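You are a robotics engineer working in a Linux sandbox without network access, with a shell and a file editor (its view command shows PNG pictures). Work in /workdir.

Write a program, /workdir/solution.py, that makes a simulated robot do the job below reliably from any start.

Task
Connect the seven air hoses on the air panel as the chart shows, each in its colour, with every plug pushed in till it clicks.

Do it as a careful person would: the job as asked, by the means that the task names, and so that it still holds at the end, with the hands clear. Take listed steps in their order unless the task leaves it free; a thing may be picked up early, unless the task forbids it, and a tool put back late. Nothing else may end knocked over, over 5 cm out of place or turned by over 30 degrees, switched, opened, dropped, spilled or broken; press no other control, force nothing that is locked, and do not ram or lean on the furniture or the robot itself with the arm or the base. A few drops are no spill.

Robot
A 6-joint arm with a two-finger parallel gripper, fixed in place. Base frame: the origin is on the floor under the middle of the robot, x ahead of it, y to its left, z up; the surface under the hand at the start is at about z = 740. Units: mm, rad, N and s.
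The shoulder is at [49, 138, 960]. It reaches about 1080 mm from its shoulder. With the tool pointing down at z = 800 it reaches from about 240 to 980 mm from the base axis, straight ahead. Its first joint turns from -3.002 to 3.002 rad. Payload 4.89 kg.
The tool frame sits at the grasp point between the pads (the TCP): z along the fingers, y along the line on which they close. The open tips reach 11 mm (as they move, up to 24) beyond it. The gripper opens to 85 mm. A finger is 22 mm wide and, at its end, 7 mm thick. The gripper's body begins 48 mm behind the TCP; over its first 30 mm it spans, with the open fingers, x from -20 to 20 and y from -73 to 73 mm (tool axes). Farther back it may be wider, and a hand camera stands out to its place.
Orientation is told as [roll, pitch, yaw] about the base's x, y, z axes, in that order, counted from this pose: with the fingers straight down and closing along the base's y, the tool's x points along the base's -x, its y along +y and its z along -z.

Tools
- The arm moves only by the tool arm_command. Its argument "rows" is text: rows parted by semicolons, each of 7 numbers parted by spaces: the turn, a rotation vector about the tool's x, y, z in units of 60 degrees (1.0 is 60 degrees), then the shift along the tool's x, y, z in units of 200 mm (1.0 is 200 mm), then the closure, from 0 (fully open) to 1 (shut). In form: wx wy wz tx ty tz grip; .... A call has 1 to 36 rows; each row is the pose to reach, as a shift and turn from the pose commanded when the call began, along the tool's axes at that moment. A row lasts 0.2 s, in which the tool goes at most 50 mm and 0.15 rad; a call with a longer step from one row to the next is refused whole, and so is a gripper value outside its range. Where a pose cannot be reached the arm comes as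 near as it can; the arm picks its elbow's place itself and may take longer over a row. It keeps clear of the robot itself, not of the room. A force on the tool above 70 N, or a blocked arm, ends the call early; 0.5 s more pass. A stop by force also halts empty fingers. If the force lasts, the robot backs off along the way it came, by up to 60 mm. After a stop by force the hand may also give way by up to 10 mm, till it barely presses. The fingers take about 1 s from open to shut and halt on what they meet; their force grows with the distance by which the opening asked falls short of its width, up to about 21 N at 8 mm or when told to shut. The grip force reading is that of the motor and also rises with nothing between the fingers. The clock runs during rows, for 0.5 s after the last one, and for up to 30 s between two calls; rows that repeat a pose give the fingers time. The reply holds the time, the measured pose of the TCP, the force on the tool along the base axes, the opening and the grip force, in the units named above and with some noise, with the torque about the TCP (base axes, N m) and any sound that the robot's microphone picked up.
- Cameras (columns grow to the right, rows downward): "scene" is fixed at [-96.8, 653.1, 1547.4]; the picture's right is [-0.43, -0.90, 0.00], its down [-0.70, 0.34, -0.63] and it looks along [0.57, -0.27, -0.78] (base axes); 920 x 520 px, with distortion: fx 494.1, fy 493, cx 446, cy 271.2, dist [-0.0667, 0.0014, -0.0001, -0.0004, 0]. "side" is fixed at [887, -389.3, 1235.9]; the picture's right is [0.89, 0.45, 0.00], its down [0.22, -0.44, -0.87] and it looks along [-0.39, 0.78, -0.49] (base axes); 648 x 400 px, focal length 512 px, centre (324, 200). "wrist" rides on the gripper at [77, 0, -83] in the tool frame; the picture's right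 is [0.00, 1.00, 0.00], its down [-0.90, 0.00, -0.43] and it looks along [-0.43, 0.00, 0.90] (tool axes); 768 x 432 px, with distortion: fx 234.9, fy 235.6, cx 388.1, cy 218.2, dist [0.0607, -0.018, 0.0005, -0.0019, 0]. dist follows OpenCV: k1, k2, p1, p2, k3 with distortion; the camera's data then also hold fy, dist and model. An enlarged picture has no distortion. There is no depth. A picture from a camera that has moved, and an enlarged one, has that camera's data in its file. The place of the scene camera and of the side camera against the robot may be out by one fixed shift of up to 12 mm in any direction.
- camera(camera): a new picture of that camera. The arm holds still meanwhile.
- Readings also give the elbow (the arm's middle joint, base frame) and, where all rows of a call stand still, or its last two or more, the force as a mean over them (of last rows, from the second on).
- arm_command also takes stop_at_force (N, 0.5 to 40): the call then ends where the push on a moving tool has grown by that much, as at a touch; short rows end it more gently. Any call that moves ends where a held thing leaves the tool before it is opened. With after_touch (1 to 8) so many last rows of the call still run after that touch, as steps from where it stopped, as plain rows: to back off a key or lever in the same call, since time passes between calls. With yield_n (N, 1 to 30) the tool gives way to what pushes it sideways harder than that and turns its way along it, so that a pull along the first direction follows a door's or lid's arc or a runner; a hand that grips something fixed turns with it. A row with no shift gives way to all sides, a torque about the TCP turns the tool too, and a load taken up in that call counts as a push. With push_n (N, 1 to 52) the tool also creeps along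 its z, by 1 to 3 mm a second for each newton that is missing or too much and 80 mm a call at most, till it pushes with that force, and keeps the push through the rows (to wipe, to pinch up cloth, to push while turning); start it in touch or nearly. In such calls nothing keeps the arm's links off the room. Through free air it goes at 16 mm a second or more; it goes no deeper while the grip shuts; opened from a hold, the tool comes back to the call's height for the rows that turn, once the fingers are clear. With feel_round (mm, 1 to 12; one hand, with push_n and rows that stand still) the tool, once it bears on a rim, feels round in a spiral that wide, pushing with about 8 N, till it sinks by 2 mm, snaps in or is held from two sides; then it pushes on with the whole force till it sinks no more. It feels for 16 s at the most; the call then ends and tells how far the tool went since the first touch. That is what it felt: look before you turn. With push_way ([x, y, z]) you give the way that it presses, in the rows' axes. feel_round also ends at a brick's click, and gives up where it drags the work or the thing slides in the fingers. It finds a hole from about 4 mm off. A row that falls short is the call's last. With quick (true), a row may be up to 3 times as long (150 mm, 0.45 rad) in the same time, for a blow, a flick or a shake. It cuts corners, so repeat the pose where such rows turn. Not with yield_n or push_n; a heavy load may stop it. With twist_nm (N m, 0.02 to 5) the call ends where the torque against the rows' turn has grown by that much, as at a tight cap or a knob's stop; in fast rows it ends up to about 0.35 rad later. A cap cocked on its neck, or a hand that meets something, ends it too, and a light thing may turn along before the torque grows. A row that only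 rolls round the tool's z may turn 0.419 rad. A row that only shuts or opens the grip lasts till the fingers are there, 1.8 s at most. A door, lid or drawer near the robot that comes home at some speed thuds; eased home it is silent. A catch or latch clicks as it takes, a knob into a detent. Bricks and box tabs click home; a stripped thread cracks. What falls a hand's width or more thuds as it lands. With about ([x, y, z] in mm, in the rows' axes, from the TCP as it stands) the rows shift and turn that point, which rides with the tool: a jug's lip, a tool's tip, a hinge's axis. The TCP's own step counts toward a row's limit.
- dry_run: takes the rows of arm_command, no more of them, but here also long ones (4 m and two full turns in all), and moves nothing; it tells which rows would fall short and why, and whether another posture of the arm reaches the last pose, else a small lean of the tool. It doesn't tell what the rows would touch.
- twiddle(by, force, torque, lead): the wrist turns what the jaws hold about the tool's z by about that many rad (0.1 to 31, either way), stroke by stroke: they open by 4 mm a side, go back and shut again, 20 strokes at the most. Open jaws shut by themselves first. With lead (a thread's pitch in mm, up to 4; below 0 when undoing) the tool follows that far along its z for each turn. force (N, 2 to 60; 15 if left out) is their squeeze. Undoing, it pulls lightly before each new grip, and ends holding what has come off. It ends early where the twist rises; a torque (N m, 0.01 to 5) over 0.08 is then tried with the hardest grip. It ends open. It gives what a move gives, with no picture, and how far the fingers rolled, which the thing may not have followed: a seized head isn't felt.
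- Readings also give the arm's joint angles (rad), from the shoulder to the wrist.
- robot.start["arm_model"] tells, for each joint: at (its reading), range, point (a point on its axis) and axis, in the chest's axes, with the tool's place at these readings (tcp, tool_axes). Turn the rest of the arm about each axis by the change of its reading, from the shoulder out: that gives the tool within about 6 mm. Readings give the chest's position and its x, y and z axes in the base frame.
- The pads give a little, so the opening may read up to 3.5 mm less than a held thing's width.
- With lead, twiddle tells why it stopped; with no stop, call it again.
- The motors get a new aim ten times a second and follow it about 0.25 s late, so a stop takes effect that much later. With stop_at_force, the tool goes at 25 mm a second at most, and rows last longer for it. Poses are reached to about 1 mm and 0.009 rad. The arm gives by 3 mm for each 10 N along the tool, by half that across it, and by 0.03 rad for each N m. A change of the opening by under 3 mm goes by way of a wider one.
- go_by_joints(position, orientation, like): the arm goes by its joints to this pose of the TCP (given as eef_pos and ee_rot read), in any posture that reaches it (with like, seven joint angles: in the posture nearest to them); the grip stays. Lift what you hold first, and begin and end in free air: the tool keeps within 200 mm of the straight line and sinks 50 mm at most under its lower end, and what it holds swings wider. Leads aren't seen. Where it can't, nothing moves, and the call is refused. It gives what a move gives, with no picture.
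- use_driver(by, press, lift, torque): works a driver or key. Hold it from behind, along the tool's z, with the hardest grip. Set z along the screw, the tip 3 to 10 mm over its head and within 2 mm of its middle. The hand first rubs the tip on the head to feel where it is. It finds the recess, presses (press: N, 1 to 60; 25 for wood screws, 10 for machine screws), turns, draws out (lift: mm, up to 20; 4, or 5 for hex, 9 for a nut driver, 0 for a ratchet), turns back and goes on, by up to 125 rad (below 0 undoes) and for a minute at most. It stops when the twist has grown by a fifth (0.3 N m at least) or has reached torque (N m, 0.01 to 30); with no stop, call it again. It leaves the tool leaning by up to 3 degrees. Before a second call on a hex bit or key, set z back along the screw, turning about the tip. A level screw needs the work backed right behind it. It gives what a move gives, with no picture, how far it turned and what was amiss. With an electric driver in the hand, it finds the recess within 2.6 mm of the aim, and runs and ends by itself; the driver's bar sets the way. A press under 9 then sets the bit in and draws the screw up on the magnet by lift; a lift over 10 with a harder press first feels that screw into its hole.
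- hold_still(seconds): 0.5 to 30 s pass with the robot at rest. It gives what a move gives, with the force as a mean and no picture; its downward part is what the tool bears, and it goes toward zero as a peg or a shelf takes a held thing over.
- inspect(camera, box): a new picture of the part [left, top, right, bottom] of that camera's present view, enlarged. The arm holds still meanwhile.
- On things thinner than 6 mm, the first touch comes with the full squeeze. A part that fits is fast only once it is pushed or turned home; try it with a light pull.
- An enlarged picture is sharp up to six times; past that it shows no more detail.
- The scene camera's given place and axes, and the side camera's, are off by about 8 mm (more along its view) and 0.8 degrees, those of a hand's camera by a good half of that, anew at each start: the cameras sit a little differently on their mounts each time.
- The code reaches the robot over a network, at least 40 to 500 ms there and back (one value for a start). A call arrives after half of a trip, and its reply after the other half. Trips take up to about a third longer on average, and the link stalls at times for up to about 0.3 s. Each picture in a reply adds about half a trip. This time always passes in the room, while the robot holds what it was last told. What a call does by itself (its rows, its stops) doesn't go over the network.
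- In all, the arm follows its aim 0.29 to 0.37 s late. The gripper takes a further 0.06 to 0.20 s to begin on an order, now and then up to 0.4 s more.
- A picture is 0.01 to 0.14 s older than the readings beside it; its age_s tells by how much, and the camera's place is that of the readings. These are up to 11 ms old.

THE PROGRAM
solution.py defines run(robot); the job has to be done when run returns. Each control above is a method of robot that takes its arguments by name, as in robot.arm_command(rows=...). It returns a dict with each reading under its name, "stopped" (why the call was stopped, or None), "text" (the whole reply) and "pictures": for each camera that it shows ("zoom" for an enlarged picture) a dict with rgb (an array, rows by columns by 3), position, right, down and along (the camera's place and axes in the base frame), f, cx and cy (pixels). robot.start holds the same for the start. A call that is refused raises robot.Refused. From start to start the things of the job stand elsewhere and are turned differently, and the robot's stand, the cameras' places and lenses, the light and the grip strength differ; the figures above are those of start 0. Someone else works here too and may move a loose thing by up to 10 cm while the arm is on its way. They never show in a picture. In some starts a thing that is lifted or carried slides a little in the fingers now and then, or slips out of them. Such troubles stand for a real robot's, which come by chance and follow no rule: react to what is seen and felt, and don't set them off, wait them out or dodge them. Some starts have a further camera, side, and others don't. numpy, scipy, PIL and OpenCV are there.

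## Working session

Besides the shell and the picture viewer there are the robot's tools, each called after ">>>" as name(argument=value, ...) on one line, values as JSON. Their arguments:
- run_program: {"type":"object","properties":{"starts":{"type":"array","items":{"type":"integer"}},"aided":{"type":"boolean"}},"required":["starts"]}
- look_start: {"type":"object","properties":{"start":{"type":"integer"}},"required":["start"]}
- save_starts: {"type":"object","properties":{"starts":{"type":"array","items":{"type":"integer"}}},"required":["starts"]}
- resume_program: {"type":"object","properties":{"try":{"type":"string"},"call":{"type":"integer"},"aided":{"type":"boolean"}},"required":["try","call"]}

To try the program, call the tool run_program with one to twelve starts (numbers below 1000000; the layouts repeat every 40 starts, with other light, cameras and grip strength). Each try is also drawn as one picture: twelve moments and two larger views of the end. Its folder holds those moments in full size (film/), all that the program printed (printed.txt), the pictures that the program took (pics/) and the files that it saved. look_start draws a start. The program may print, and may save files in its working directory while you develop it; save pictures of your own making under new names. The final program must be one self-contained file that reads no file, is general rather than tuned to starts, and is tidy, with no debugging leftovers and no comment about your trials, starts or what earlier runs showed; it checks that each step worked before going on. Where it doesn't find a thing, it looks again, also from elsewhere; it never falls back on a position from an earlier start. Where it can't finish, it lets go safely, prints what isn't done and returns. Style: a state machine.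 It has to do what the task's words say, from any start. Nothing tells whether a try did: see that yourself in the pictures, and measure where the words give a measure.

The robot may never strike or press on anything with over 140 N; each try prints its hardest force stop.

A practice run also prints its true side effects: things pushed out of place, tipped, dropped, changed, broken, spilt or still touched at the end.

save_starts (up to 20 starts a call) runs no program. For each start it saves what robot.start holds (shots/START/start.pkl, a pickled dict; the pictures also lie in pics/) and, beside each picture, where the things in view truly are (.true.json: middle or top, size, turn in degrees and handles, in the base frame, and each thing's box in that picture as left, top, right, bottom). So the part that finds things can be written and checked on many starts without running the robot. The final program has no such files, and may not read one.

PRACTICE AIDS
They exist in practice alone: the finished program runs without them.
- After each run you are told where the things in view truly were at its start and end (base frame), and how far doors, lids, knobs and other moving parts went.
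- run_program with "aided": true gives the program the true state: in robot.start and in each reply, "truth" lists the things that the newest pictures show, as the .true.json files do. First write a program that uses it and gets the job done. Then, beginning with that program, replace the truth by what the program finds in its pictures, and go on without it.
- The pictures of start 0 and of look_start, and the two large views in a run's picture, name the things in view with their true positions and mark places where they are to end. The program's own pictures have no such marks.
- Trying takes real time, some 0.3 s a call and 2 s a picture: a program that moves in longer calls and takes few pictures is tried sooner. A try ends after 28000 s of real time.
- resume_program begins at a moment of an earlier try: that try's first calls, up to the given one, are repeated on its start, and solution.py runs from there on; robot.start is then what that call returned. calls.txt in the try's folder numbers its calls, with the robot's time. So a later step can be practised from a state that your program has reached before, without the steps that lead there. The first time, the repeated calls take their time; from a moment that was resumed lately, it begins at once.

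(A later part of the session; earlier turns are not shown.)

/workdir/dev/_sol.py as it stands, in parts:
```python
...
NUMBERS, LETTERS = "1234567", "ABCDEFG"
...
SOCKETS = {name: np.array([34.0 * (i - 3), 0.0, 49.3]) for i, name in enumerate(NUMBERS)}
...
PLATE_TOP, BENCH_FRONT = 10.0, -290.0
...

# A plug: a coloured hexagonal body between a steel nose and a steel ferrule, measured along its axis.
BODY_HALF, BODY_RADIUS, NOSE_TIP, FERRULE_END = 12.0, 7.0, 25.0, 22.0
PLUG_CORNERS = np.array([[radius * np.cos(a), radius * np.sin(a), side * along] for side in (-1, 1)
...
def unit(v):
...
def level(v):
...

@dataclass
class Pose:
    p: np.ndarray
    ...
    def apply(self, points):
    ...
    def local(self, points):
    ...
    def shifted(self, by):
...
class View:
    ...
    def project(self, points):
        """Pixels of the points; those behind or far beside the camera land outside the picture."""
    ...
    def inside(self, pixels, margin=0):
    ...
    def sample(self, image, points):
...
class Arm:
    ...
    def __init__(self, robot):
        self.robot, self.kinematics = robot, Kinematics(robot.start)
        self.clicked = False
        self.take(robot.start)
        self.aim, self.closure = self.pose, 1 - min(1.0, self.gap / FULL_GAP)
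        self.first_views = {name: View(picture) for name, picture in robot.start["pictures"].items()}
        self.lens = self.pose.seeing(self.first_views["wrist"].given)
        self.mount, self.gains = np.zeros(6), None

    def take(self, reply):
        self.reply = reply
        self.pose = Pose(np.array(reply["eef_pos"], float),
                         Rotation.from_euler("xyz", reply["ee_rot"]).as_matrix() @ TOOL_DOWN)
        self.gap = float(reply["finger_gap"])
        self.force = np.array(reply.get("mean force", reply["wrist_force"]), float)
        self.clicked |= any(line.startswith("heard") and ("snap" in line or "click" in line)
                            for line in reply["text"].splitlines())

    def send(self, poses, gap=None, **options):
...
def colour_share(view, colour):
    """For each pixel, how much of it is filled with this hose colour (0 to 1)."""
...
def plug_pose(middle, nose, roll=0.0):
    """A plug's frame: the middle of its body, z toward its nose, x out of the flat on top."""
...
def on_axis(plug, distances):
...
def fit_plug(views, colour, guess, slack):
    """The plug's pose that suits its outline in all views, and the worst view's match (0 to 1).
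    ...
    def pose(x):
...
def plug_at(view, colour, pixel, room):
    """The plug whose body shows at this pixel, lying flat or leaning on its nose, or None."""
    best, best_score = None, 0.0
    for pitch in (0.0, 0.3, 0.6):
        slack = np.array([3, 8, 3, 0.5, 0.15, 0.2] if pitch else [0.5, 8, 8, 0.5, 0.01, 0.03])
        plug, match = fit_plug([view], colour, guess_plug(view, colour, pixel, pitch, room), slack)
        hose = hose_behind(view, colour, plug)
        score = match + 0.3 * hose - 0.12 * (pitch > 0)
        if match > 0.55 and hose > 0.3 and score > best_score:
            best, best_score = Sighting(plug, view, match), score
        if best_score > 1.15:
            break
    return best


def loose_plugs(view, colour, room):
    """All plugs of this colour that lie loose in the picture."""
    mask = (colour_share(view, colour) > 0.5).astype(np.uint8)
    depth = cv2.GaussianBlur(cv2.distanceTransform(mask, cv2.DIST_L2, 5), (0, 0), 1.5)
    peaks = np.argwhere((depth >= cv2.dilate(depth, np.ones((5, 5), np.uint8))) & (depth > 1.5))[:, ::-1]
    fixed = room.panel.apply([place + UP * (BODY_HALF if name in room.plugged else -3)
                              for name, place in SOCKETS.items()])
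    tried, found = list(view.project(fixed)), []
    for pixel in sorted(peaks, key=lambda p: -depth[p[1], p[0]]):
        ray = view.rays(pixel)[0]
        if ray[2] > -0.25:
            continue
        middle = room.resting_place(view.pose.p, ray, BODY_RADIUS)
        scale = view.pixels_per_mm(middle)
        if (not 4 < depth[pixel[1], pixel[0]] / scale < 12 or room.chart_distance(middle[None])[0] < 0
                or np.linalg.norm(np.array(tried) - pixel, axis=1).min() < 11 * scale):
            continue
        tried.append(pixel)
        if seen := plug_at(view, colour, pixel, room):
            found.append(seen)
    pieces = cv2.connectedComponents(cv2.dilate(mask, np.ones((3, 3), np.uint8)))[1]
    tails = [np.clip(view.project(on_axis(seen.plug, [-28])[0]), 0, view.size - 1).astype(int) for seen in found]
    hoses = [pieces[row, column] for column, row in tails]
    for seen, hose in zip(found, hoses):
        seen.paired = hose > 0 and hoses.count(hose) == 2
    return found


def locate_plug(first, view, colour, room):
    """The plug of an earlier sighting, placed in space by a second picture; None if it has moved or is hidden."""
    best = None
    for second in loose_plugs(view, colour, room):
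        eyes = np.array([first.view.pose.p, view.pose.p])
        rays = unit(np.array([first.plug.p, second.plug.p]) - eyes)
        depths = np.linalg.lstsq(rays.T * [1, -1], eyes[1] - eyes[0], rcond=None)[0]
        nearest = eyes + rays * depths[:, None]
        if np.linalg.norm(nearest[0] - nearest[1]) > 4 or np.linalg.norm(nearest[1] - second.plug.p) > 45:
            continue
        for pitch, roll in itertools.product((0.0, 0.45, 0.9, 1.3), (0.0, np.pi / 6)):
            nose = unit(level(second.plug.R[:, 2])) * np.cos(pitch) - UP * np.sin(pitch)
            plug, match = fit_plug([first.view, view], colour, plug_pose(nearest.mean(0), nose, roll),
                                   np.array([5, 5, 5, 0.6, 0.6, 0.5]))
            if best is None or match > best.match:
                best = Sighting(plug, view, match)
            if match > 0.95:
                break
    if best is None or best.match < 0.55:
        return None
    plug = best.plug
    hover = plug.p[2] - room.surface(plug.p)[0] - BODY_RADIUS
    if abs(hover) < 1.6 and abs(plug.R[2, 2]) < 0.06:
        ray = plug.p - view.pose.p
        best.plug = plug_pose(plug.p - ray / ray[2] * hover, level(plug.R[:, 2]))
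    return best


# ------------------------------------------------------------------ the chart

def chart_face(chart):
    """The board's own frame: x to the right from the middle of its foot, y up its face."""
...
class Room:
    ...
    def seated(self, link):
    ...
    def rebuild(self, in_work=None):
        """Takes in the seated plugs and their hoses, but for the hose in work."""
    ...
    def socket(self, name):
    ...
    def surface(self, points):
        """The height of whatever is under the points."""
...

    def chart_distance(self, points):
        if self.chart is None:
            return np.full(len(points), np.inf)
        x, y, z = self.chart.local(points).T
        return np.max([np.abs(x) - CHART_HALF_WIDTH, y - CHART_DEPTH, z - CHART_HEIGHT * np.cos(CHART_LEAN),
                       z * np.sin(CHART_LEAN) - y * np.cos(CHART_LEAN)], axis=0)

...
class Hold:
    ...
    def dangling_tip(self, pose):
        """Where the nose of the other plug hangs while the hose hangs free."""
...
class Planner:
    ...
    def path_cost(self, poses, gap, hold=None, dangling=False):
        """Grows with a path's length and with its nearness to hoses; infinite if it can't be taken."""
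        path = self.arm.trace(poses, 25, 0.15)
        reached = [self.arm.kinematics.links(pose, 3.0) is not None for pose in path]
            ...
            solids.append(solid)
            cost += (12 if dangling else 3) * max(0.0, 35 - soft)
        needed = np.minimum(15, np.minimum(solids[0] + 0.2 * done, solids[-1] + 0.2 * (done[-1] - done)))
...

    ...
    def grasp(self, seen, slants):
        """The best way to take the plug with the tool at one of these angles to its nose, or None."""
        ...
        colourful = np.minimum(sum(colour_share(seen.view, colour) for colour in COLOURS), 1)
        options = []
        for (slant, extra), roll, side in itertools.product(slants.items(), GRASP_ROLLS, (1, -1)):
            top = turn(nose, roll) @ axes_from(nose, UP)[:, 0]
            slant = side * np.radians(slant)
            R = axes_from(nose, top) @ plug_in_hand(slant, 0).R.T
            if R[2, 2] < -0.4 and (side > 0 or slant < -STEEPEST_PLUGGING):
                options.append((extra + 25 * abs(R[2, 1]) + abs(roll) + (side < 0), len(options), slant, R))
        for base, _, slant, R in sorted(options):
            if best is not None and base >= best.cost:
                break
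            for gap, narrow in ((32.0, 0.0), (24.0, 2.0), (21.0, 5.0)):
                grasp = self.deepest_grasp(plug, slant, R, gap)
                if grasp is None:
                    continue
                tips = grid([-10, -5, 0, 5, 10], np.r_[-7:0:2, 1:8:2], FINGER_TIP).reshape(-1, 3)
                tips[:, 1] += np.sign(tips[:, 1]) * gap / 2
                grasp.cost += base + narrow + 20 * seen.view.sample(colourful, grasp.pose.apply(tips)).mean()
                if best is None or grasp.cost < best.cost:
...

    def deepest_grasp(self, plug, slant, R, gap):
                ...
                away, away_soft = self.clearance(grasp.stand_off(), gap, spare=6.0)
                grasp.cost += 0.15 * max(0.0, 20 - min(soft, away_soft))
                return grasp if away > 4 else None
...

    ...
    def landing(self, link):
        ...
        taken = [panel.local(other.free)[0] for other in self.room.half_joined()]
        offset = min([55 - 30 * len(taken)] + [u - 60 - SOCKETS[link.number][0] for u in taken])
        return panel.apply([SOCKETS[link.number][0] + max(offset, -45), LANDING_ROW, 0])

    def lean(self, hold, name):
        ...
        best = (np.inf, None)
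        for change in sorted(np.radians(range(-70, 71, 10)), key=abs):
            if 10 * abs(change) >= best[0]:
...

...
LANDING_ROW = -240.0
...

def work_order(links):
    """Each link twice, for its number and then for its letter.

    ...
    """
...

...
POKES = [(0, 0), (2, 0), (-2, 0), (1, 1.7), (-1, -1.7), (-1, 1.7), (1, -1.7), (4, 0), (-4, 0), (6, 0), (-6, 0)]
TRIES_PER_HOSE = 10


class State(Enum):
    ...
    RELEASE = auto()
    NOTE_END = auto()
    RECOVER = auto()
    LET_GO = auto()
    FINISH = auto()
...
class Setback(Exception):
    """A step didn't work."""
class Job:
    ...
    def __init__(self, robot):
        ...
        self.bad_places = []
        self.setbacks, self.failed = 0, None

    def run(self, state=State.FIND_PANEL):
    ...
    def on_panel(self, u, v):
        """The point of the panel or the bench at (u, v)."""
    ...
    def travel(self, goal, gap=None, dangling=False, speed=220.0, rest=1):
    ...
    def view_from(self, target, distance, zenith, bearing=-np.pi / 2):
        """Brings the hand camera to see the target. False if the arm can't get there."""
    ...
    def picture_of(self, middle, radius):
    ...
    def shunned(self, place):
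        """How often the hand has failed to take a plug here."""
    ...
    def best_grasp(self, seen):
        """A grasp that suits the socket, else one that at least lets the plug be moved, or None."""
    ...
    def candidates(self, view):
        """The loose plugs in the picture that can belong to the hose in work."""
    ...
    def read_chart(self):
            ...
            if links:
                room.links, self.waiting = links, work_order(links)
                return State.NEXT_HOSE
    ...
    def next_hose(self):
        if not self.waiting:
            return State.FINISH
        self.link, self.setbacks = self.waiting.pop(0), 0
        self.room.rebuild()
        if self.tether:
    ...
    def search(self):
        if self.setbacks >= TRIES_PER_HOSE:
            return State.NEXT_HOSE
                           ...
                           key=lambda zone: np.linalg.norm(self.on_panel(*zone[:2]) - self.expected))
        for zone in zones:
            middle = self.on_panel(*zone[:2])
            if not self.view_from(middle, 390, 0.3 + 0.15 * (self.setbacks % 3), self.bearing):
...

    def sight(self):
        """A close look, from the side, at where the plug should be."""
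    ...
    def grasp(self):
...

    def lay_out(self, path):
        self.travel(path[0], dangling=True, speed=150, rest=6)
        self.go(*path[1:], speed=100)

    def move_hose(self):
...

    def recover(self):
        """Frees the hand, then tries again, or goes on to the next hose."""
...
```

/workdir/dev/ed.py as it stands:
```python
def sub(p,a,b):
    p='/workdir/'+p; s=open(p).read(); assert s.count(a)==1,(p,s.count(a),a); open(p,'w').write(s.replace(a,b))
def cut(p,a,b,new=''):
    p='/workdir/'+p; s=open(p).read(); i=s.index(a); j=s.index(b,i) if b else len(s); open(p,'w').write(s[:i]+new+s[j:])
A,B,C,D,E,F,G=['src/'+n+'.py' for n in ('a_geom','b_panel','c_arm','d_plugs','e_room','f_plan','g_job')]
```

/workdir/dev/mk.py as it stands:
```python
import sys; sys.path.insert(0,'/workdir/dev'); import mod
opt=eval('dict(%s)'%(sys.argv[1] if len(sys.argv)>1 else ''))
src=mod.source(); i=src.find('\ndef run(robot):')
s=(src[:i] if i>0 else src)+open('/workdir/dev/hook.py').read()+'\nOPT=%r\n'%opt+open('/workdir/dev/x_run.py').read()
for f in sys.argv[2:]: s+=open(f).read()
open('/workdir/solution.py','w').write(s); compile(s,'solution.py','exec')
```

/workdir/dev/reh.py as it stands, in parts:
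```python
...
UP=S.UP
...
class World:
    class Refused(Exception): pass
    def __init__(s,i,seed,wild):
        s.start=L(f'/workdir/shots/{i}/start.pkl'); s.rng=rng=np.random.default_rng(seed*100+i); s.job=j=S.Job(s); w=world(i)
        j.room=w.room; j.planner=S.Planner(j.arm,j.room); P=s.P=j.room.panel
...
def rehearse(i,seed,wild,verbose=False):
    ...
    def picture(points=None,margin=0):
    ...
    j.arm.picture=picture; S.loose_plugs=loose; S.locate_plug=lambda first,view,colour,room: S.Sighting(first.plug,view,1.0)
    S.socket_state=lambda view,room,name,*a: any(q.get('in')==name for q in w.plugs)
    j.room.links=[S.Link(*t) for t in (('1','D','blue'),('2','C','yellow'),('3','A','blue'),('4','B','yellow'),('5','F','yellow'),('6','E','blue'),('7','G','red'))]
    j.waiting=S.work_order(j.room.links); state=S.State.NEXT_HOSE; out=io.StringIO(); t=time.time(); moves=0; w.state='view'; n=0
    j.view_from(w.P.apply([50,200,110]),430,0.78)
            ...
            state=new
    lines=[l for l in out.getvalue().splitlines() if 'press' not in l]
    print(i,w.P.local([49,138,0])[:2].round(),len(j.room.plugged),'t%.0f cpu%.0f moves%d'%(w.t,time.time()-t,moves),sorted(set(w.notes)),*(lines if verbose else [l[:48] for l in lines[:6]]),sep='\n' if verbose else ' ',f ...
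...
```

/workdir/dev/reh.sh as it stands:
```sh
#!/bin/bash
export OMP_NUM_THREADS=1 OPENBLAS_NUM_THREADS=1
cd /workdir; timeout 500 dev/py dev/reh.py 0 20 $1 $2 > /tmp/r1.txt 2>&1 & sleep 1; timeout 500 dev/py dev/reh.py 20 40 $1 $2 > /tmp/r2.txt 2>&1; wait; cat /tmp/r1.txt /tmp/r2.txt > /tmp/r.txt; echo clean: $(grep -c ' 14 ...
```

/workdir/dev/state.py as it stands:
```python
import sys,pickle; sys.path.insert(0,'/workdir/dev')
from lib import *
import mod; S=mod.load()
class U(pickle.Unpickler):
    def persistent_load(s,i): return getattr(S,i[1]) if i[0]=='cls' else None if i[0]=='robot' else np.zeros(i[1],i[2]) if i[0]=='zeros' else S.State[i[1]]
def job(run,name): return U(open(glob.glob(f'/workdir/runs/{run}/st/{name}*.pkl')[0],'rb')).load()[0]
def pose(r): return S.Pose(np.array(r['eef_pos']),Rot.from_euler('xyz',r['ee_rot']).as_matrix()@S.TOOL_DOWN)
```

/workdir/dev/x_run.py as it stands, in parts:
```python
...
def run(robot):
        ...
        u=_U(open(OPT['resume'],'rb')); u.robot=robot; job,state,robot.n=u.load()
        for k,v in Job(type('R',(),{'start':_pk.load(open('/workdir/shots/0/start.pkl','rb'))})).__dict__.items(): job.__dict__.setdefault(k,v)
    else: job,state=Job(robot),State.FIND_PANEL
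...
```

View /workdir/view/a.jpg

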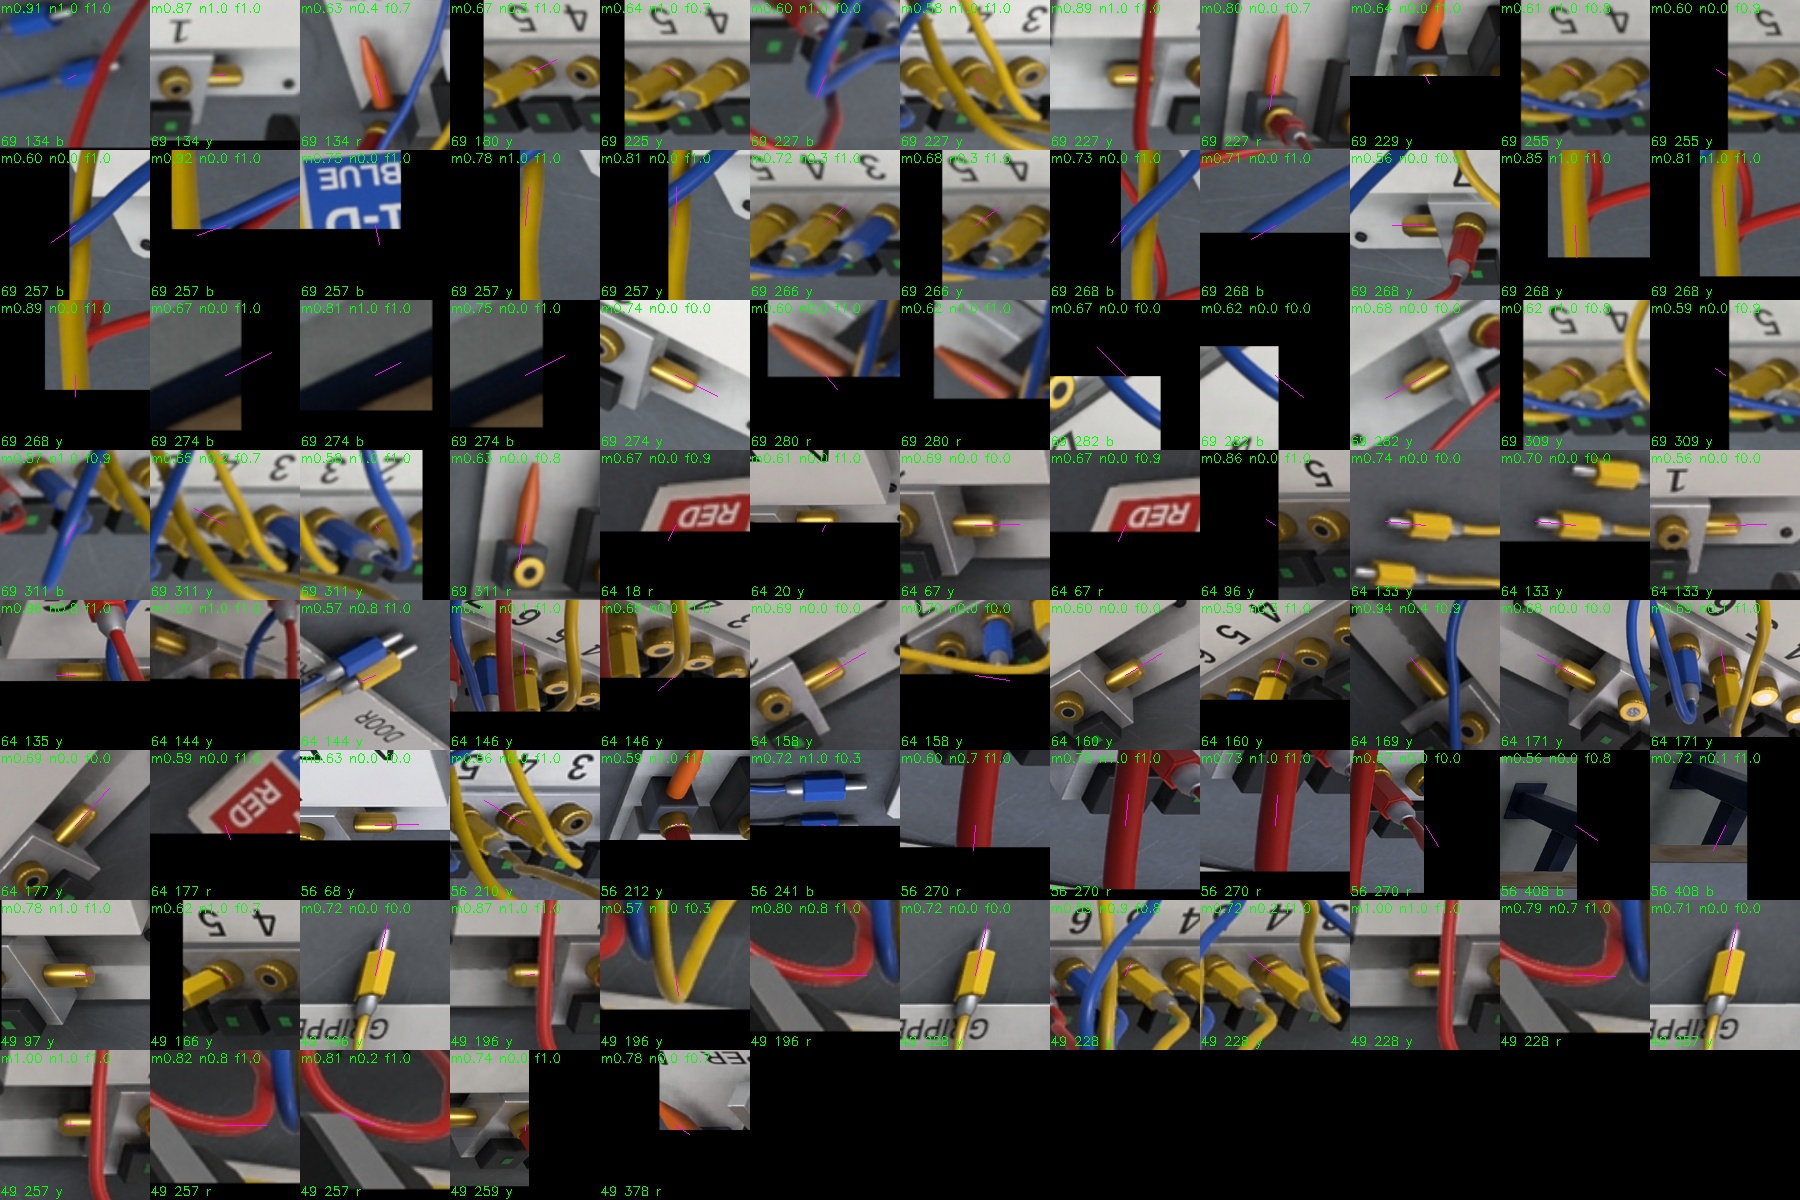

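```bash
cd /workdir && dev/py - <<'EOF'
from ed import *
sub(A,'''
# A plug: a coloured''','''# Brass silencers and the orange nozzle, which look much like plugs.
LOOKALIKES = [(u, 9, 23) for u in (-142, -130, 130, 142)] + [(176, v, 23) for v in (-126, -140, -154)]

# A plug: a coloured''')
sub(D,'''@dataclass
class Sighting:''','''def shows_steel(view, colour, plug):
    """Whether the whole plug is in the picture, with no colour on its nose and on its ferrule."""
    share = colour_share(view, colour)
    return (view.inside(view.project(on_axis(plug, [-28, NOSE_TIP]))).all()
            and view.sample(share, on_axis(plug, [20, 22, 24])).mean() < 0.4
            and view.sample(share, on_axis(plug, [-17, -18.5, -20])).min() < 0.5)


@dataclass
class Sighting:''')
sub(D,"if match > 0.55 and hose > 0.3 and score > best_score:","if match > 0.55 and hose > 0.3 and score > best_score and shows_steel(view, colour, plug):")
sub(D,'''    fixed = room.panel.apply([place + UP * (BODY_HALF if name in room.plugged else -3)
                              for name, place in SOCKETS.items()])
''','''    fixed = room.panel.apply(LOOKALIKES + [place + UP * z for name, place in SOCKETS.items()
                                           for z in ((-3, 7, 17) if name in room.plugged else (-3,))])
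''')
sub(D,'''        if (not 4 < depth[pixel[1], pixel[0]] / scale < 12 or room.chart_distance(middle[None])[0] < 0
                or np''','''        if (not 4 < depth[pixel[1], pixel[0]] / scale < 12 or room.chart_distance(middle[None])[0] < 0
                or room.panel.local(middle)[1] < BENCH_FRONT - 25 or not view.inside(pixel, 10 * scale)
                or np''')
cut(D,'''    plug = best.plug
    hover =''','''

# ------------------------------------------------------------------ the chart''','''    plug, ray = best.plug, best.plug.p - view.pose.p
    hover = room.height_above(plug)
    if abs(plug.R[2, 2]) < 0.06 and hover < 1.6:
        plug = plug_pose(plug.p, level(plug.R[:, 2]))
        hover = room.height_above(plug)
    if hover < 1.6:
        best.plug = plug.shifted(-ray / ray[2] * hover)
    return best


def seated_plug(view, colour, socket):
    """How much of a plug of this colour shows on the socket (0 to 1), and how far it stands proud, if that shows."""
    plug = plug_pose(socket + UP * BODY_HALF, -UP)
    across = unit(np.cross(UP, plug.p - view.pose.p))
    body = on_axis(plug, [-9, -5, 0, 5])[:, None] + np.outer([-5, -2.5, 0, 2.5, 5], across)
    shown = float(view.sample(colour_share(view, colour), body).mean())
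    fitted, match = fit_plug([view], colour, plug, np.array([0.3, 0.3, 5, 0.01, 0.01, 0.5]))
    return shown, float(fitted.p[2] - plug.p[2]) if match > 0.5 else None
''')
sub(E,'''    def chart_distance(''','''    def height_above(self, plug):
        """How far a plug's body and nose are from resting on what is under the nose."""
        dip = abs(plug.R[2, 2])
        lowest = plug.p[2] - max(BODY_RADIUS + 11 * dip, 4.3 + 23 * dip)
        return lowest - self.surface(on_axis(plug, [0, 10, 20])).min()

    def chart_distance(''')
sub(F,"cost += (12 if dangling else 3) * max(0.0, 35 - soft)","cost += (12 if dangling else 3) * max(0.0, 35 - soft) + 30 * max(0.0, 5 - soft)")
sub(F,"grasp.cost += 0.15 * max(0.0, 20 - min(soft, away_soft))","grasp.cost += 0.15 * max(0.0, 20 - min(soft, away_soft)) + max(0.0, -min(soft, away_soft))")
sub(F,'''        offset = min([55 - 30 * len(taken)] + [u - 60 - SOCKETS[link.number][0] for u in taken])
        return panel.apply([SOCKETS[link.number][0] + max(offset, -45), LANDING_ROW, 0])''','''        offset = min([65] + [u - 85 - SOCKETS[link.number][0] for u in taken])
        return panel.apply([SOCKETS[link.number][0] + max(offset, -75), LANDING_ROW, 0])''')
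# any lean when the wished one is blocked
sub(F,"for change in sorted(np.radians(range(-70, 71, 10)), key=abs):","reach = 170 if name in NUMBERS and str(int(name) - 1) in self.room.plugged else 70\n        for change in sorted(np.radians(range(-reach, reach + 1, 10)), key=abs):")

sub(C,'''        self.clicked = False
''','''        self.clicked = self.popped = False
''')
sub(C,'''        self.clicked |= any(line.startswith("heard") and ("snap" in line or "click" in line)
                            for line in reply["text"].splitlines())
''','''        heard = " ".join(line for line in reply["text"].splitlines() if line.startswith("heard"))
        self.clicked |= "snap" in heard or "click" in heard
        self.popped |= "pop" in heard
''')
sub(G,'''    NOTE_END = auto()
''','''    NOTE_END = auto()
    CHECK = auto()
''')
sub(G,'''        if not self.waiting:
            return State.FINISH
''','''        if self.arm.popped or not self.waiting:
            return State.CHECK
''')
sub(G,'''        self.setbacks, self.failed = 0, None
''','''        self.setbacks, self.failed, self.rounds = 0, None, 0
''')
sub(G,'''    def recover(self):''','''    def check(self):
        """Looks at the plugs that should be in, and takes up again whatever isn't done."""
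        room, self.arm.popped = self.room, False
        doubtful = {name: link for link in room.links for name in room.seated(link)}
        looks = 0
        for bearing, zenith in CHECK_VIEWS:
            if not doubtful:
                break
            middle = np.mean([room.socket(name) for name in doubtful], axis=0)
            if self.view_from(middle, 330, np.radians(zenith), np.radians(bearing)):
                view, looks = self.arm.picture([room.socket(name) + UP * BODY_HALF for name in doubtful], 30), looks + 1
                for name, link in list(doubtful.items()):
                    shown, proud = seated_plug(view, link.colour, room.socket(name))
                    print("   check", name, round(shown, 2), proud and round(proud, 1))  # DEV
                    if shown > 0.6:
                        del doubtful[name]
        for name, link in doubtful.items() if looks else ():
            print(f"The {link.colour} plug has come out of socket {name}")
            room.plugged.remove(name)
            link.free = room.socket(name)
        room.rebuild()
        self.rounds += not self.waiting
        self.waiting = work_order(room.links, room.plugged)
        return State.NEXT_HOSE if self.waiting and self.rounds <= ROUNDS else State.FINISH

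    def recover(self):''')
sub(G,"TRIES_PER_HOSE = 10\n","# Views of the seated plugs: bearing and zenith in degrees.\nCHECK_VIEWS = [(-90, 48), (-125, 45), (-55, 45), (-90, 62)]\nTRIES_PER_PLUG, ROUNDS = 8, 3\n")
sub(G,"TRIES_PER_HOSE:","TRIES_PER_PLUG:")
sub(G,"self.waiting = links, work_order(links)","self.waiting = links, work_order(links, room.plugged)")
cut(F,'def work_order(',None,'''def work_order(links, plugged):
    """The links in the order of work, each once for every plug of it that isn't in yet.

    Links that cross form a group. Its numbers are plugged from right to left, so that the hand leans
    over empty sockets. Then come its letters, the farthest aside first, so that no hose has to
    swing round a plug that is already in.
    """
    def swing(link):
        return abs(SOCKETS[link.letter][0] - SOCKETS[link.number][0] - 30)

    order, group, rest = [], [], sorted(links, key=lambda link: link.number)
    while rest:
        group.append(rest.pop())
        if all(other.letter < link.letter for other in rest for link in group):
            order += [link for link in group if link.number not in plugged]
            order += [link for link in sorted(group, key=swing, reverse=True) if link.letter not in plugged]
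            group = []
    return order
''')
sub(G,'''        self.link, self.setbacks = self.waiting.pop(0), 0
''','''        self.link, self.setbacks = self.waiting.pop(0), 0
''')
# search: keep looking while only poor options are known
cut(G,'''        for zone in zones:
            middle''','''    def sight(self):''','''        options = []
        for zone in zones:
            middle = self.on_panel(*zone[:2])
            if not self.view_from(middle, 390, 0.3 + 0.15 * (self.setbacks % 3), self.bearing):
                continue
            for seen in self.candidates(self.picture_of(middle, zone[2])):
                if grasp := self.best_grasp(seen):
                    options.append((grasp.cost + 20 * (not grasp.plugs_in) + 12 * self.shunned(seen.plug.p)
                                    + np.linalg.norm(seen.plug.p - middle) / 20, len(options), seen.plug.p))
            if options and min(options)[0] < 45:
                break
        if not options:
            raise Setback(f"no {self.link.colour} plug was found that the hand can take")
        self.expected = min(options)[2]
        return State.SIGHT

''')
sub(G,'''        if self.setbacks >= TRIES_PER_PLUG:
''','''        if self.setbacks >= TRIES_PER_PLUG or self.arm.popped:
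''')
sub(G,'''    def lay_out(self, path):
        self.travel(path[0], dangling=True, speed=150, rest=6)
''','''    def lay_out(self, path):
        self.travel(path[0], dangling=True, speed=150, rest=6)
        print("   hover", self.arm.robot.n + 1); self.arm.picture(self.hold.dangling_tip(self.arm.pose), 130)  # DEV
''')
s=open('/workdir/dev/reh.py').read()
s=s.replace("S.socket_state=lambda view,room,name,*a: any(q.get('in')==name for q in w.plugs)","S.seated_plug=lambda view,colour,socket: (1.0,0.0)").replace("S.work_order(j.room.links)","S.work_order(j.room.links,set())").replace("if 'press' not in l]","if not l.startswith('   ')]").replace("    class Refused(Exception): pass\n","    class Refused(Exception): pass\n    n=0\n")
open('/workdir/dev/reh.py','w').write(s)
EOF
export OMP_NUM_THREADS=1; dev/py /tmp/ds.py 019_start69 019_start64 & dev/py /tmp/ds.py 019_start56 019_start49; wait; dev/reh.sh 3 1
```

```text
clean: 39
5 [-317. -724.] 12 t1705 cpu39 moves2 [] SEARCH: no blue plug was found that the hand can   ^ SEARCH1 [ 501. -254.  253.] SEARCH: no blue plug was found that the hand can   ^ SEARCH1 [ 501. -234.  264.] SEARCH: no blue plug was found that the hand caTraceback (most recent call last):
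  File "/tmp/ds.py", line 4, in <module>
    for i,state,j,v in views(run):
                       ~~~~~^^^^^
  File "/workdir/dev/detset.py", line 14, in views
    j.arm.take(next(R[k][2] for k in range(i,0,-1) if R[k][0]=='arm_command'))
    ~~~~~~~~~~^^^^^^^^^^^^^^^^^^^^^^^^^^^^^^^^^^^^^^^^^^^^^^^^^^^^^^^^^^^^^^^^
  File "/workdir/dev/_sol.py", line 406, in take
    self.popped |= "pop" in heard
    ^^^^^^^^^^^
AttributeError: 'Arm' object has no attribute 'popped'
Traceback (most recent call last):
  File "/tmp/ds.py", line 4, in <module>
    for i,state,j,v in views(run):
                       ~~~~~^^^^^
  File "/workdir/dev/detset.py", line 14, in views
    j.arm.take(next(R[k][2] for k in range(i,0,-1) if R[k][0]=='arm_command'))
    ~~~~~~~~~~^^^^^^^^^^^^^^^^^^^^^^^^^^^^^^^^^^^^^^^^^^^^^^^^^^^^^^^^^^^^^^^^
  File "/workdir/dev/_sol.py", line 406, in take
    self.popped |= "pop" in heard
    ^^^^^^^^^^^
AttributeError: 'Arm' object has no attribute 'popped'
```

```bash
cd /workdir && sed -i 's/\[:-4\]); $/[:-4]); j.arm.popped=False/' dev/detset.py && export OMP_NUM_THREADS=1; dev/py /tmp/ds.py 019_start69 019_start64 & dev/py /tmp/ds.py 019_start56 019_start49; wait; sed -i "s/for k,v in Job(type('R',(),{'start':_pk.load(open('\/workdir\/shots\/0\/start.pkl','rb'))})).__dict__.items(): job.__dict__.setdefault(k,v)/fresh=Job(type('R',(),{'start':_pk.load(open('\/workdir\/shots\/0\/start.pkl','rb'))})); [o.__dict__.setdefault(k,v) for o,f in ((job,fresh),(job.arm,fresh.arm)) for k,v in f.__dict__.items()]/" dev/x_run.py; grep -n fresh dev/x_run.py | cut -c1-80; python3 dev/mk.py "watch=('RECOVER','FINISH'),cams=('side','scene'),inhand=0,trouble=7,real=1900"
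```

```text
3
1
27:        fresh=Job(type('R',(),{'start':_pk.load(open('/workdir/shots/0/start.
```

>>> run_program(starts=[41,43,45,62,63,68,77,104])

```text
start 41: the program ran to its end; ended at 244 s after 138 calls; force stops 0; side effects: none; picture: runs/021_start41/film.png
truly, at the start (base frame, mm): blue air hose middle [372.0, 564.0, 744.0]; blue hose plug middle [452.0, 490.0, 747.0], turned 161.0 degrees; blue hose plug middle [462.0, 554.0, 747.0], turned 89.0 degrees; yellow air hose middle [885.0, 41.0, 744.0]; yellow hose plug middle [800.0, 78.0, 747.0], turned 102.0 degrees; yellow hose plug middle [823.0, 124.0, 747.0], turned 111.0 degrees; blue air hose middle [849.0, -83.0, 744.0]; blue hose plug middle [763.0, -20.0, 747.0], turned 123.0 degrees; blue hose plug middle [806.0, -6.0, 747.0], turned -152.0 degrees; yellow air hose middle [292.0, 424.0, 744.0]; yellow hose plug middle [337.0, 336.0, 747.0], turned 139.0 degrees; yellow hose plug middle [371.0, 365.0, 747.0], turned 123.0 degrees; yellow air hose middle [481.0, 604.0, 744.0]; yellow hose plug middle [562.0, 549.0, 747.0], turned -170.0 degrees; yellow hose plug middle [579.0, 588.0, 747.0], turned 162.0 degrees; blue air hose middle [995.0, 124.0, 744.0]
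truly, at the end (base frame, mm): blue air hose middle [372.0, 564.0, 744.0]; blue hose plug middle [452.0, 490.0, 747.0], turned 161.0 degrees; blue hose plug middle [462.0, 554.0, 747.0], turned 89.0 degrees; yellow air hose middle [885.0, 41.0, 744.0]; yellow hose plug middle [800.0, 78.0, 747.0], turned 102.0 degrees; yellow hose plug middle [823.0, 124.0, 747.0], turned 111.0 degrees; blue air hose middle [849.0, -83.0, 744.0]; blue hose plug middle [763.0, -20.0, 747.0], turned 123.0 degrees; blue hose plug middle [806.0, -6.0, 747.0], turned -152.0 degrees; yellow air hose middle [292.0, 424.0, 744.0]; yellow hose plug middle [337.0, 336.0, 747.0], turned 139.0 degrees; yellow hose plug middle [371.0, 365.0, 747.0], turned 123.0 degrees; yellow air hose middle [481.0, 604.0, 744.0]; yellow hose plug middle [562.0, 549.0, 747.0], turned -170.0 degrees; yellow hose plug middle [579.0, 588.0, 747.0], turned 162.0 degrees; blue air hose middle [995.0, 124.0, 744.0]
plugged 7 clock 243.2 real 222

start 43: the program ran to its end; ended at 872 s after 418 calls; force stops 0; side effects: none; picture: runs/021_start43/film.png
truly, at the start (base frame, mm): blue air hose middle [365.0, 670.0, 744.0]; blue hose plug middle [426.0, 593.0, 747.0], turned 146.0 degrees; blue hose plug middle [454.0, 627.0, 747.0], turned 140.0 degrees; yellow air hose middle [878.0, 150.0, 744.0]; yellow hose plug middle [782.0, 166.0, 747.0], turned 164.0 degrees; yellow hose plug middle [799.0, 206.0, 747.0], turned 154.0 degrees; blue air hose middle [781.0, 46.0, 744.0]; blue hose plug middle [689.0, 81.0, 747.0], turned 150.0 degrees; blue hose plug middle [713.0, 117.0, 747.0], turned 147.0 degrees; yellow air hose middle [232.0, 588.0, 745.0]; yellow hose plug middle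 [285.0, 497.0, 747.0], turned -174.0 degrees; yellow hose plug middle [307.0, 537.0, 747.0], turned -178.0 degrees; yellow air hose middle [447.0, 731.0, 744.0]; yellow hose plug middle [492.0, 644.0, 747.0], turned 139.0 degrees; yellow hose plug middle [525.0, 672.0, 747.0], turned 124.0 degrees; blue air hose middle [1004.0, 293.0, 744.0]
truly, at the end (base frame, mm): blue air hose middle [683.0, 345.0, 890.0]; blue hose plug middle [649.0, 316.0, 797.0], turned -135.0 degrees; blue hose plug middle [711.0, 403.0, 802.0], turned 126.0 degrees; yellow air hose middle [618.0, 421.0, 855.0]; yellow hose plug middle [545.0, 420.0, 797.0], turned 45.0 degrees; yellow hose plug middle [615.0, 499.0, 802.0], turned -54.0 degrees; blue air hose middle [558.0, 466.0, 878.0]; blue hose plug middle [470.0, 495.0, 797.0], turned 44.0 degrees; blue hose plug middle [639.0, 475.0, 801.0], turned -56.0 degrees; yellow air hose middle [576.0, 452.0, 882.0]; yellow hose plug middle [499.0, 465.0, 797.0], turned 45.0 degrees; yellow hose plug middle [663.0, 451.0, 801.0], turned 125.0 degrees; yellow air hose middle [711.0, 349.0, 881.0]; yellow hose plug middle [688.0, 427.0, 801.0], turned 126.0 degrees; yellow hose plug middle [676.0, 288.0, 797.0], turned -136.0 degrees; blue air hose middle [594.0, 431.0, 885.0]
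plugged 1234567ABCDEFG clock 872.2 real 729

start 45: the program ran to its end; ended at 757 s after 418 calls; force stops 0; side effects: none; picture: runs/021_start45/film.png
truly, at the start (base frame, mm): blue air hose middle [496.0, 629.0, 744.0]; blue hose plug middle [551.0, 547.0, 747.0], turned 141.0 degrees; blue hose plug middle [581.0, 579.0, 747.0], turned 136.0 degrees; yellow air hose middle [943.0, 96.0, 746.0]; yellow hose plug middle [883.0, 171.0, 747.0], turned 30.0 degrees; yellow hose plug middle [919.0, 193.0, 747.0], turned 55.0 degrees; blue air hose middle [937.0, 28.0, 745.0]; blue hose plug middle [843.0, 58.0, 747.0], turned 143.0 degrees; blue hose plug middle [866.0, 95.0, 747.0], turned -31.0 degrees; yellow air hose middle [375.0, 549.0, 744.0]; yellow hose plug middle [401.0, 454.0, 747.0], turned 127.0 degrees; yellow hose plug middle [440.0, 475.0, 747.0], turned 112.0 degrees; yellow air hose middle [537.0, 701.0, 744.0]; yellow hose plug middle [590.0, 617.0, 747.0], turned 144.0 degrees; yellow hose plug middle [621.0, 648.0, 747.0], turned 128.0 degrees; blue air hose middle [1045.0, 143.0, 744.0]
truly, at the end (base frame, mm): blue air hose middle [819.0, 297.0, 875.0]; blue hose plug middle [818.0, 368.0, 802.0], turned 126.0 degrees; blue hose plug middle [755.0, 280.0, 797.0], turned -135.0 degrees; yellow air hose middle [706.0, 391.0, 877.0]; yellow hose plug middle [650.0, 385.0, 797.0], turned 40.0 degrees; yellow hose plug middle [721.0, 464.0, 801.0], turned -55.0 degrees; blue air hose middle [668.0, 426.0, 873.0]; blue hose plug middle [576.0, 460.0, 797.0], turned 105.0 degrees; blue hose plug middle [745.0, 440.0, 801.0], turned -54.0 degrees; yellow air hose middle [686.0, 412.0, 883.0]; yellow hose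 plug middle [605.0, 430.0, 798.0], turned 45.0 degrees; yellow hose plug middle [769.0, 416.0, 801.0], turned 126.0 degrees; yellow air hose middle [821.0, 307.0, 873.0]; yellow hose plug middle [794.0, 392.0, 801.0], turned 126.0 degrees; yellow hose plug middle [782.0, 253.0, 798.0], turned -105.0 degrees; blue air hose middle [719.0, 392.0, 878.0]
plugged 1234567ABCDEFG clock 756.6 real 680

start 62: the program ran to its end; ended at 627 s after 321 calls; force stops 0; side effects: ap yellow hose4 is still touched; picture: runs/021_start62/film.png
truly, at the start (base frame, mm): blue air hose middle [463.0, 665.0, 744.0]; blue hose plug middle [512.0, 580.0, 747.0], turned 138.0 degrees; blue hose plug middle [544.0, 610.0, 747.0], turned 132.0 degrees; yellow air hose middle [916.0, 101.0, 744.0]; yellow hose plug middle [849.0, 172.0, 747.0], turned 127.0 degrees; yellow hose plug middle [886.0, 195.0, 747.0], turned 117.0 degrees; blue air hose middle [835.0, 45.0, 744.0]; blue hose plug middle [763.0, 111.0, 747.0], turned 129.0 degrees; blue hose plug middle [799.0, 136.0, 747.0], turned 126.0 degrees; yellow air hose middle [322.0, 643.0, 745.0]; yellow hose plug middle [380.0, 564.0, 747.0], turned -41.0 degrees; yellow hose plug middle [410.0, 596.0, 747.0], turned 97.0 degrees; yellow air hose middle [610.0, 779.0, 744.0]; yellow hose plug middle [662.0, 695.0, 747.0], turned 143.0 degrees; yellow hose plug middle [693.0, 726.0, 747.0], turned 128.0 degrees; blue air hose middle [1016.0, 219.0, 744.0]
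truly, at the end (base frame, mm): blue air hose middle [772.0, 299.0, 798.0]; blue hose plug middle [782.0, 403.0, 801.0], turned 126.0 degrees; blue hose plug middle [666.0, 201.0, 749.0], turned -59.0 degrees; yellow air hose middle [916.0, 101.0, 744.0]; yellow hose plug middle [849.0, 172.0, 747.0], turned 127.0 degrees; yellow hose plug middle [886.0, 195.0, 747.0], turned 117.0 degrees; blue air hose middle [835.0, 45.0, 744.0]; blue hose plug middle [763.0, 111.0, 747.0], turned 129.0 degrees; blue hose plug middle [799.0, 136.0, 747.0], turned 126.0 degrees; yellow air hose middle [737.0, 257.0, 802.0]; yellow hose plug middle [622.0, 222.0, 747.0], turned 101.0 degrees; yellow hose plug middle [746.0, 288.0, 797.0], turned 76.0 degrees; yellow air hose middle [749.0, 313.0, 803.0]; yellow hose plug middle [758.0, 427.0, 801.0], turned 126.0 degrees; yellow hose plug middle [650.0, 206.0, 749.0], turned -52.0 degrees; blue air hose middle [1016.0, 219.0, 744.0]
plugged 567FG clock 625.6 real 568

start 63: the program ran to its end; ended at 1067 s after 555 calls; force stops 0; side effects: none; picture: runs/021_start63/film.png
truly, at the start (base frame, mm): blue air hose middle [380.0, 784.0, 744.0]; blue hose plug middle [447.0, 713.0, 747.0], turned 151.0 degrees; blue hose plug middle [472.0, 750.0, 747.0], turned 145.0 degrees; yellow air hose middle [860.0, 232.0, 744.0]; yellow hose plug middle [808.0, 315.0, 747.0], turned 116.0 degrees; yellow hose plug middle [849.0, 330.0, 747.0], turned 105.0 degrees; blue air hose middle [803.0, 182.0, 744.0]; blue hose plug middle [717.0, 230.0, 747.0], turned 141.0 degrees; blue hose plug middle [747.0, 263.0, 747.0], turned 138.0 degrees; yellow air hose middle [307.0, 642.0, 744.0]; yellow hose plug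 middle [364.0, 561.0, 747.0], turned 146.0 degrees; yellow hose plug middle [393.0, 594.0, 747.0], turned 131.0 degrees; yellow air hose middle [489.0, 836.0, 744.0]; yellow hose plug middle [549.0, 757.0, 747.0], turned 149.0 degrees; yellow hose plug middle [577.0, 791.0, 747.0], turned 133.0 degrees; blue air hose middle [984.0, 294.0, 744.0]
truly, at the end (base frame, mm): blue air hose middle [724.0, 444.0, 885.0]; blue hose plug middle [685.0, 421.0, 797.0], turned 41.0 degrees; blue hose plug middle [747.0, 509.0, 801.0], turned 126.0 degrees; yellow air hose middle [645.0, 532.0, 868.0]; yellow hose plug middle [580.0, 526.0, 797.0], turned 77.0 degrees; yellow hose plug middle [651.0, 605.0, 801.0], turned -45.0 degrees; blue air hose middle [594.0, 568.0, 876.0]; blue hose plug middle [505.0, 601.0, 797.0], turned 43.0 degrees; blue hose plug middle [675.0, 581.0, 802.0], turned -55.0 degrees; yellow air hose middle [705.0, 459.0, 886.0]; yellow hose plug middle [712.0, 394.0, 797.0], turned -134.0 degrees; yellow hose plug middle [723.0, 533.0, 802.0], turned 127.0 degrees; yellow air hose middle [619.0, 550.0, 885.0]; yellow hose plug middle [699.0, 557.0, 801.0], turned 126.0 degrees; yellow hose plug middle [535.0, 571.0, 797.0], turned 166.0 degrees; blue air hose middle [641.0, 534.0, 881.0]
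plugged 1234567ABCDEFG clock 1067.0 real 871

start 68: the program ran to its end; ended at 768 s after 408 calls; force stops 0; side effects: none; picture: runs/021_start68/film.png
truly, at the start (base frame, mm): blue air hose middle [375.0, 621.0, 744.0]; blue hose plug middle [419.0, 534.0, 747.0], turned 157.0 degrees; blue hose plug middle [454.0, 561.0, 747.0], turned 147.0 degrees; yellow air hose middle [853.0, 34.0, 744.0]; yellow hose plug middle [788.0, 107.0, 747.0], turned 125.0 degrees; yellow hose plug middle [827.0, 128.0, 747.0], turned 114.0 degrees; blue air hose middle [695.0, -40.0, 743.0]; blue hose plug middle [650.0, 47.0, 747.0], turned 104.0 degrees; blue hose plug middle [692.0, 58.0, 747.0], turned 51.0 degrees; yellow air hose middle [281.0, 530.0, 746.0]; yellow hose plug middle [279.0, 431.0, 747.0], turned 172.0 degrees; yellow hose plug middle [322.0, 441.0, 747.0], turned -82.0 degrees; yellow air hose middle [441.0, 651.0, 744.0]; yellow hose plug middle [497.0, 569.0, 747.0], turned 122.0 degrees; yellow hose plug middle [525.0, 602.0, 747.0], turned 103.0 degrees; blue air hose middle [942.0, 238.0, 744.0]
truly, at the end (base frame, mm): blue air hose middle [714.0, 260.0, 873.0]; blue hose plug middle [712.0, 332.0, 801.0], turned 127.0 degrees; blue hose plug middle [649.0, 244.0, 797.0], turned -134.0 degrees; yellow air hose middle [606.0, 352.0, 871.0]; yellow hose plug middle [545.0, 349.0, 797.0], turned 45.0 degrees; yellow hose plug middle [615.0, 428.0, 801.0], turned -58.0 degrees; blue air hose middle [559.0, 383.0, 871.0]; blue hose plug middle [470.0, 424.0, 798.0], turned 45.0 degrees; blue hose plug middle [639.0, 404.0, 801.0], turned -56.0 degrees; yellow air hose middle [578.0, 370.0, 881.0]; yellow hose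 plug middle [499.0, 395.0, 797.0], turned 44.0 degrees; yellow hose plug middle [663.0, 380.0, 802.0], turned 121.0 degrees; yellow air hose middle [716.0, 269.0, 871.0]; yellow hose plug middle [688.0, 356.0, 801.0], turned 126.0 degrees; yellow hose plug middle [676.0, 217.0, 797.0], turned -102.0 degrees; blue air hose middle [554.0, 363.0, 853.0]
plugged 1234567ABCDEFG clock 768.2 real 674

start 77: the program ran to its end; ended at 931 s after 551 calls; force stops 1, the hardest at 70 N; side effects: none; picture: runs/021_start77/film.png
truly, at the start (base frame, mm): blue air hose middle [353.0, 519.0, 745.0]; blue hose plug middle [412.0, 457.0, 747.0], turned -23.0 degrees; blue hose plug middle [456.0, 483.0, 747.0], turned 169.0 degrees; yellow air hose middle [835.0, 1.0, 744.0]; yellow hose plug middle [746.0, 42.0, 747.0], turned 148.0 degrees; yellow hose plug middle [773.0, 77.0, 747.0], turned 138.0 degrees; blue air hose middle [798.0, -58.0, 744.0]; blue hose plug middle [701.0, -48.0, 747.0], turned 165.0 degrees; blue hose plug middle [715.0, -7.0, 747.0], turned 162.0 degrees; yellow air hose middle [250.0, 361.0, 744.0]; yellow hose plug middle [334.0, 309.0, 747.0], turned 171.0 degrees; yellow hose plug middle [348.0, 351.0, 747.0], turned 154.0 degrees; yellow air hose middle [470.0, 619.0, 744.0]; yellow hose plug middle [496.0, 524.0, 747.0], turned 127.0 degrees; yellow hose plug middle [535.0, 545.0, 747.0], turned 111.0 degrees; blue air hose middle [956.0, 225.0, 744.0]
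truly, at the end (base frame, mm): blue air hose middle [699.0, 198.0, 885.0]; blue hose plug middle [711.0, 261.0, 801.0], turned -54.0 degrees; blue hose plug middle [649.0, 174.0, 797.0], turned -141.0 degrees; yellow air hose middle [609.0, 282.0, 869.0]; yellow hose plug middle [544.0, 278.0, 797.0], turned 78.0 degrees; yellow hose plug middle [615.0, 357.0, 801.0], turned -55.0 degrees; blue air hose middle [557.0, 321.0, 878.0]; blue hose plug middle [470.0, 354.0, 797.0], turned 50.0 degrees; blue hose plug middle [639.0, 334.0, 801.0], turned -55.0 degrees; yellow air hose middle [580.0, 303.0, 881.0]; yellow hose plug middle [499.0, 323.0, 798.0], turned 50.0 degrees; yellow hose plug middle [663.0, 310.0, 801.0], turned 126.0 degrees; yellow air hose middle [700.0, 210.0, 887.0]; yellow hose plug middle [687.0, 286.0, 801.0], turned 126.0 degrees; yellow hose plug middle [676.0, 147.0, 798.0], turned -135.0 degrees; blue air hose middle [601.0, 287.0, 881.0]
plugged 1234567ABCDEFG clock 931.1 real 827

start 104: the program ran to its end; ended at 1069 s after 603 calls; force stops 0; side effects: none; picture: runs/021_start104/film.png
truly, at the start (base frame, mm): blue air hose middle [532.0, 675.0, 744.0]; blue hose plug middle [585.0, 593.0, 747.0], turned 140.0 degrees; blue hose plug middle [616.0, 624.0, 747.0], turned 135.0 degrees; yellow air hose middle [1012.0, 116.0, 746.0]; yellow hose plug middle [937.0, 178.0, 747.0], turned 55.0 degrees; yellow hose plug middle [971.0, 204.0, 747.0], turned -47.0 degrees; blue air hose middle [934.0, 30.0, 744.0]; blue hose plug middle [849.0, 78.0, 747.0], turned 141.0 degrees; blue hose plug middle [879.0, 110.0, 747.0], turned 138.0 degrees; yellow air hose middle [403.0, 548.0, 744.0]; yellow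 hose plug middle [463.0, 470.0, 747.0], turned 149.0 degrees; yellow hose plug middle [491.0, 504.0, 747.0], turned 134.0 degrees; yellow air hose middle [577.0, 785.0, 744.0]; yellow hose plug middle [616.0, 695.0, 747.0], turned 135.0 degrees; yellow hose plug middle [651.0, 721.0, 747.0], turned 120.0 degrees; blue air hose middle [1047.0, 158.0, 744.0]
truly, at the end (base frame, mm): blue air hose middle [862.0, 326.0, 860.0]; blue hose plug middle [853.0, 403.0, 801.0], turned 126.0 degrees; blue hose plug middle [790.0, 315.0, 797.0], turned -135.0 degrees; yellow air hose middle [761.0, 423.0, 850.0]; yellow hose plug middle [686.0, 420.0, 797.0], turned 103.0 degrees; yellow hose plug middle [757.0, 499.0, 801.0], turned -54.0 degrees; blue air hose middle [701.0, 461.0, 877.0]; blue hose plug middle [611.0, 495.0, 797.0], turned 49.0 degrees; blue hose plug middle [780.0, 475.0, 802.0], turned -51.0 degrees; yellow air hose middle [858.0, 343.0, 832.0]; yellow hose plug middle [818.0, 289.0, 797.0], turned 165.0 degrees; yellow hose plug middle [829.0, 427.0, 801.0], turned 130.0 degrees; yellow air hose middle [731.0, 421.0, 869.0]; yellow hose plug middle [805.0, 451.0, 801.0], turned 126.0 degrees; yellow hose plug middle [640.0, 465.0, 798.0], turned -134.0 degrees; blue air hose middle [736.0, 429.0, 880.0]
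plugged 1234567ABCDEFG clock 1068.6 real 909
```

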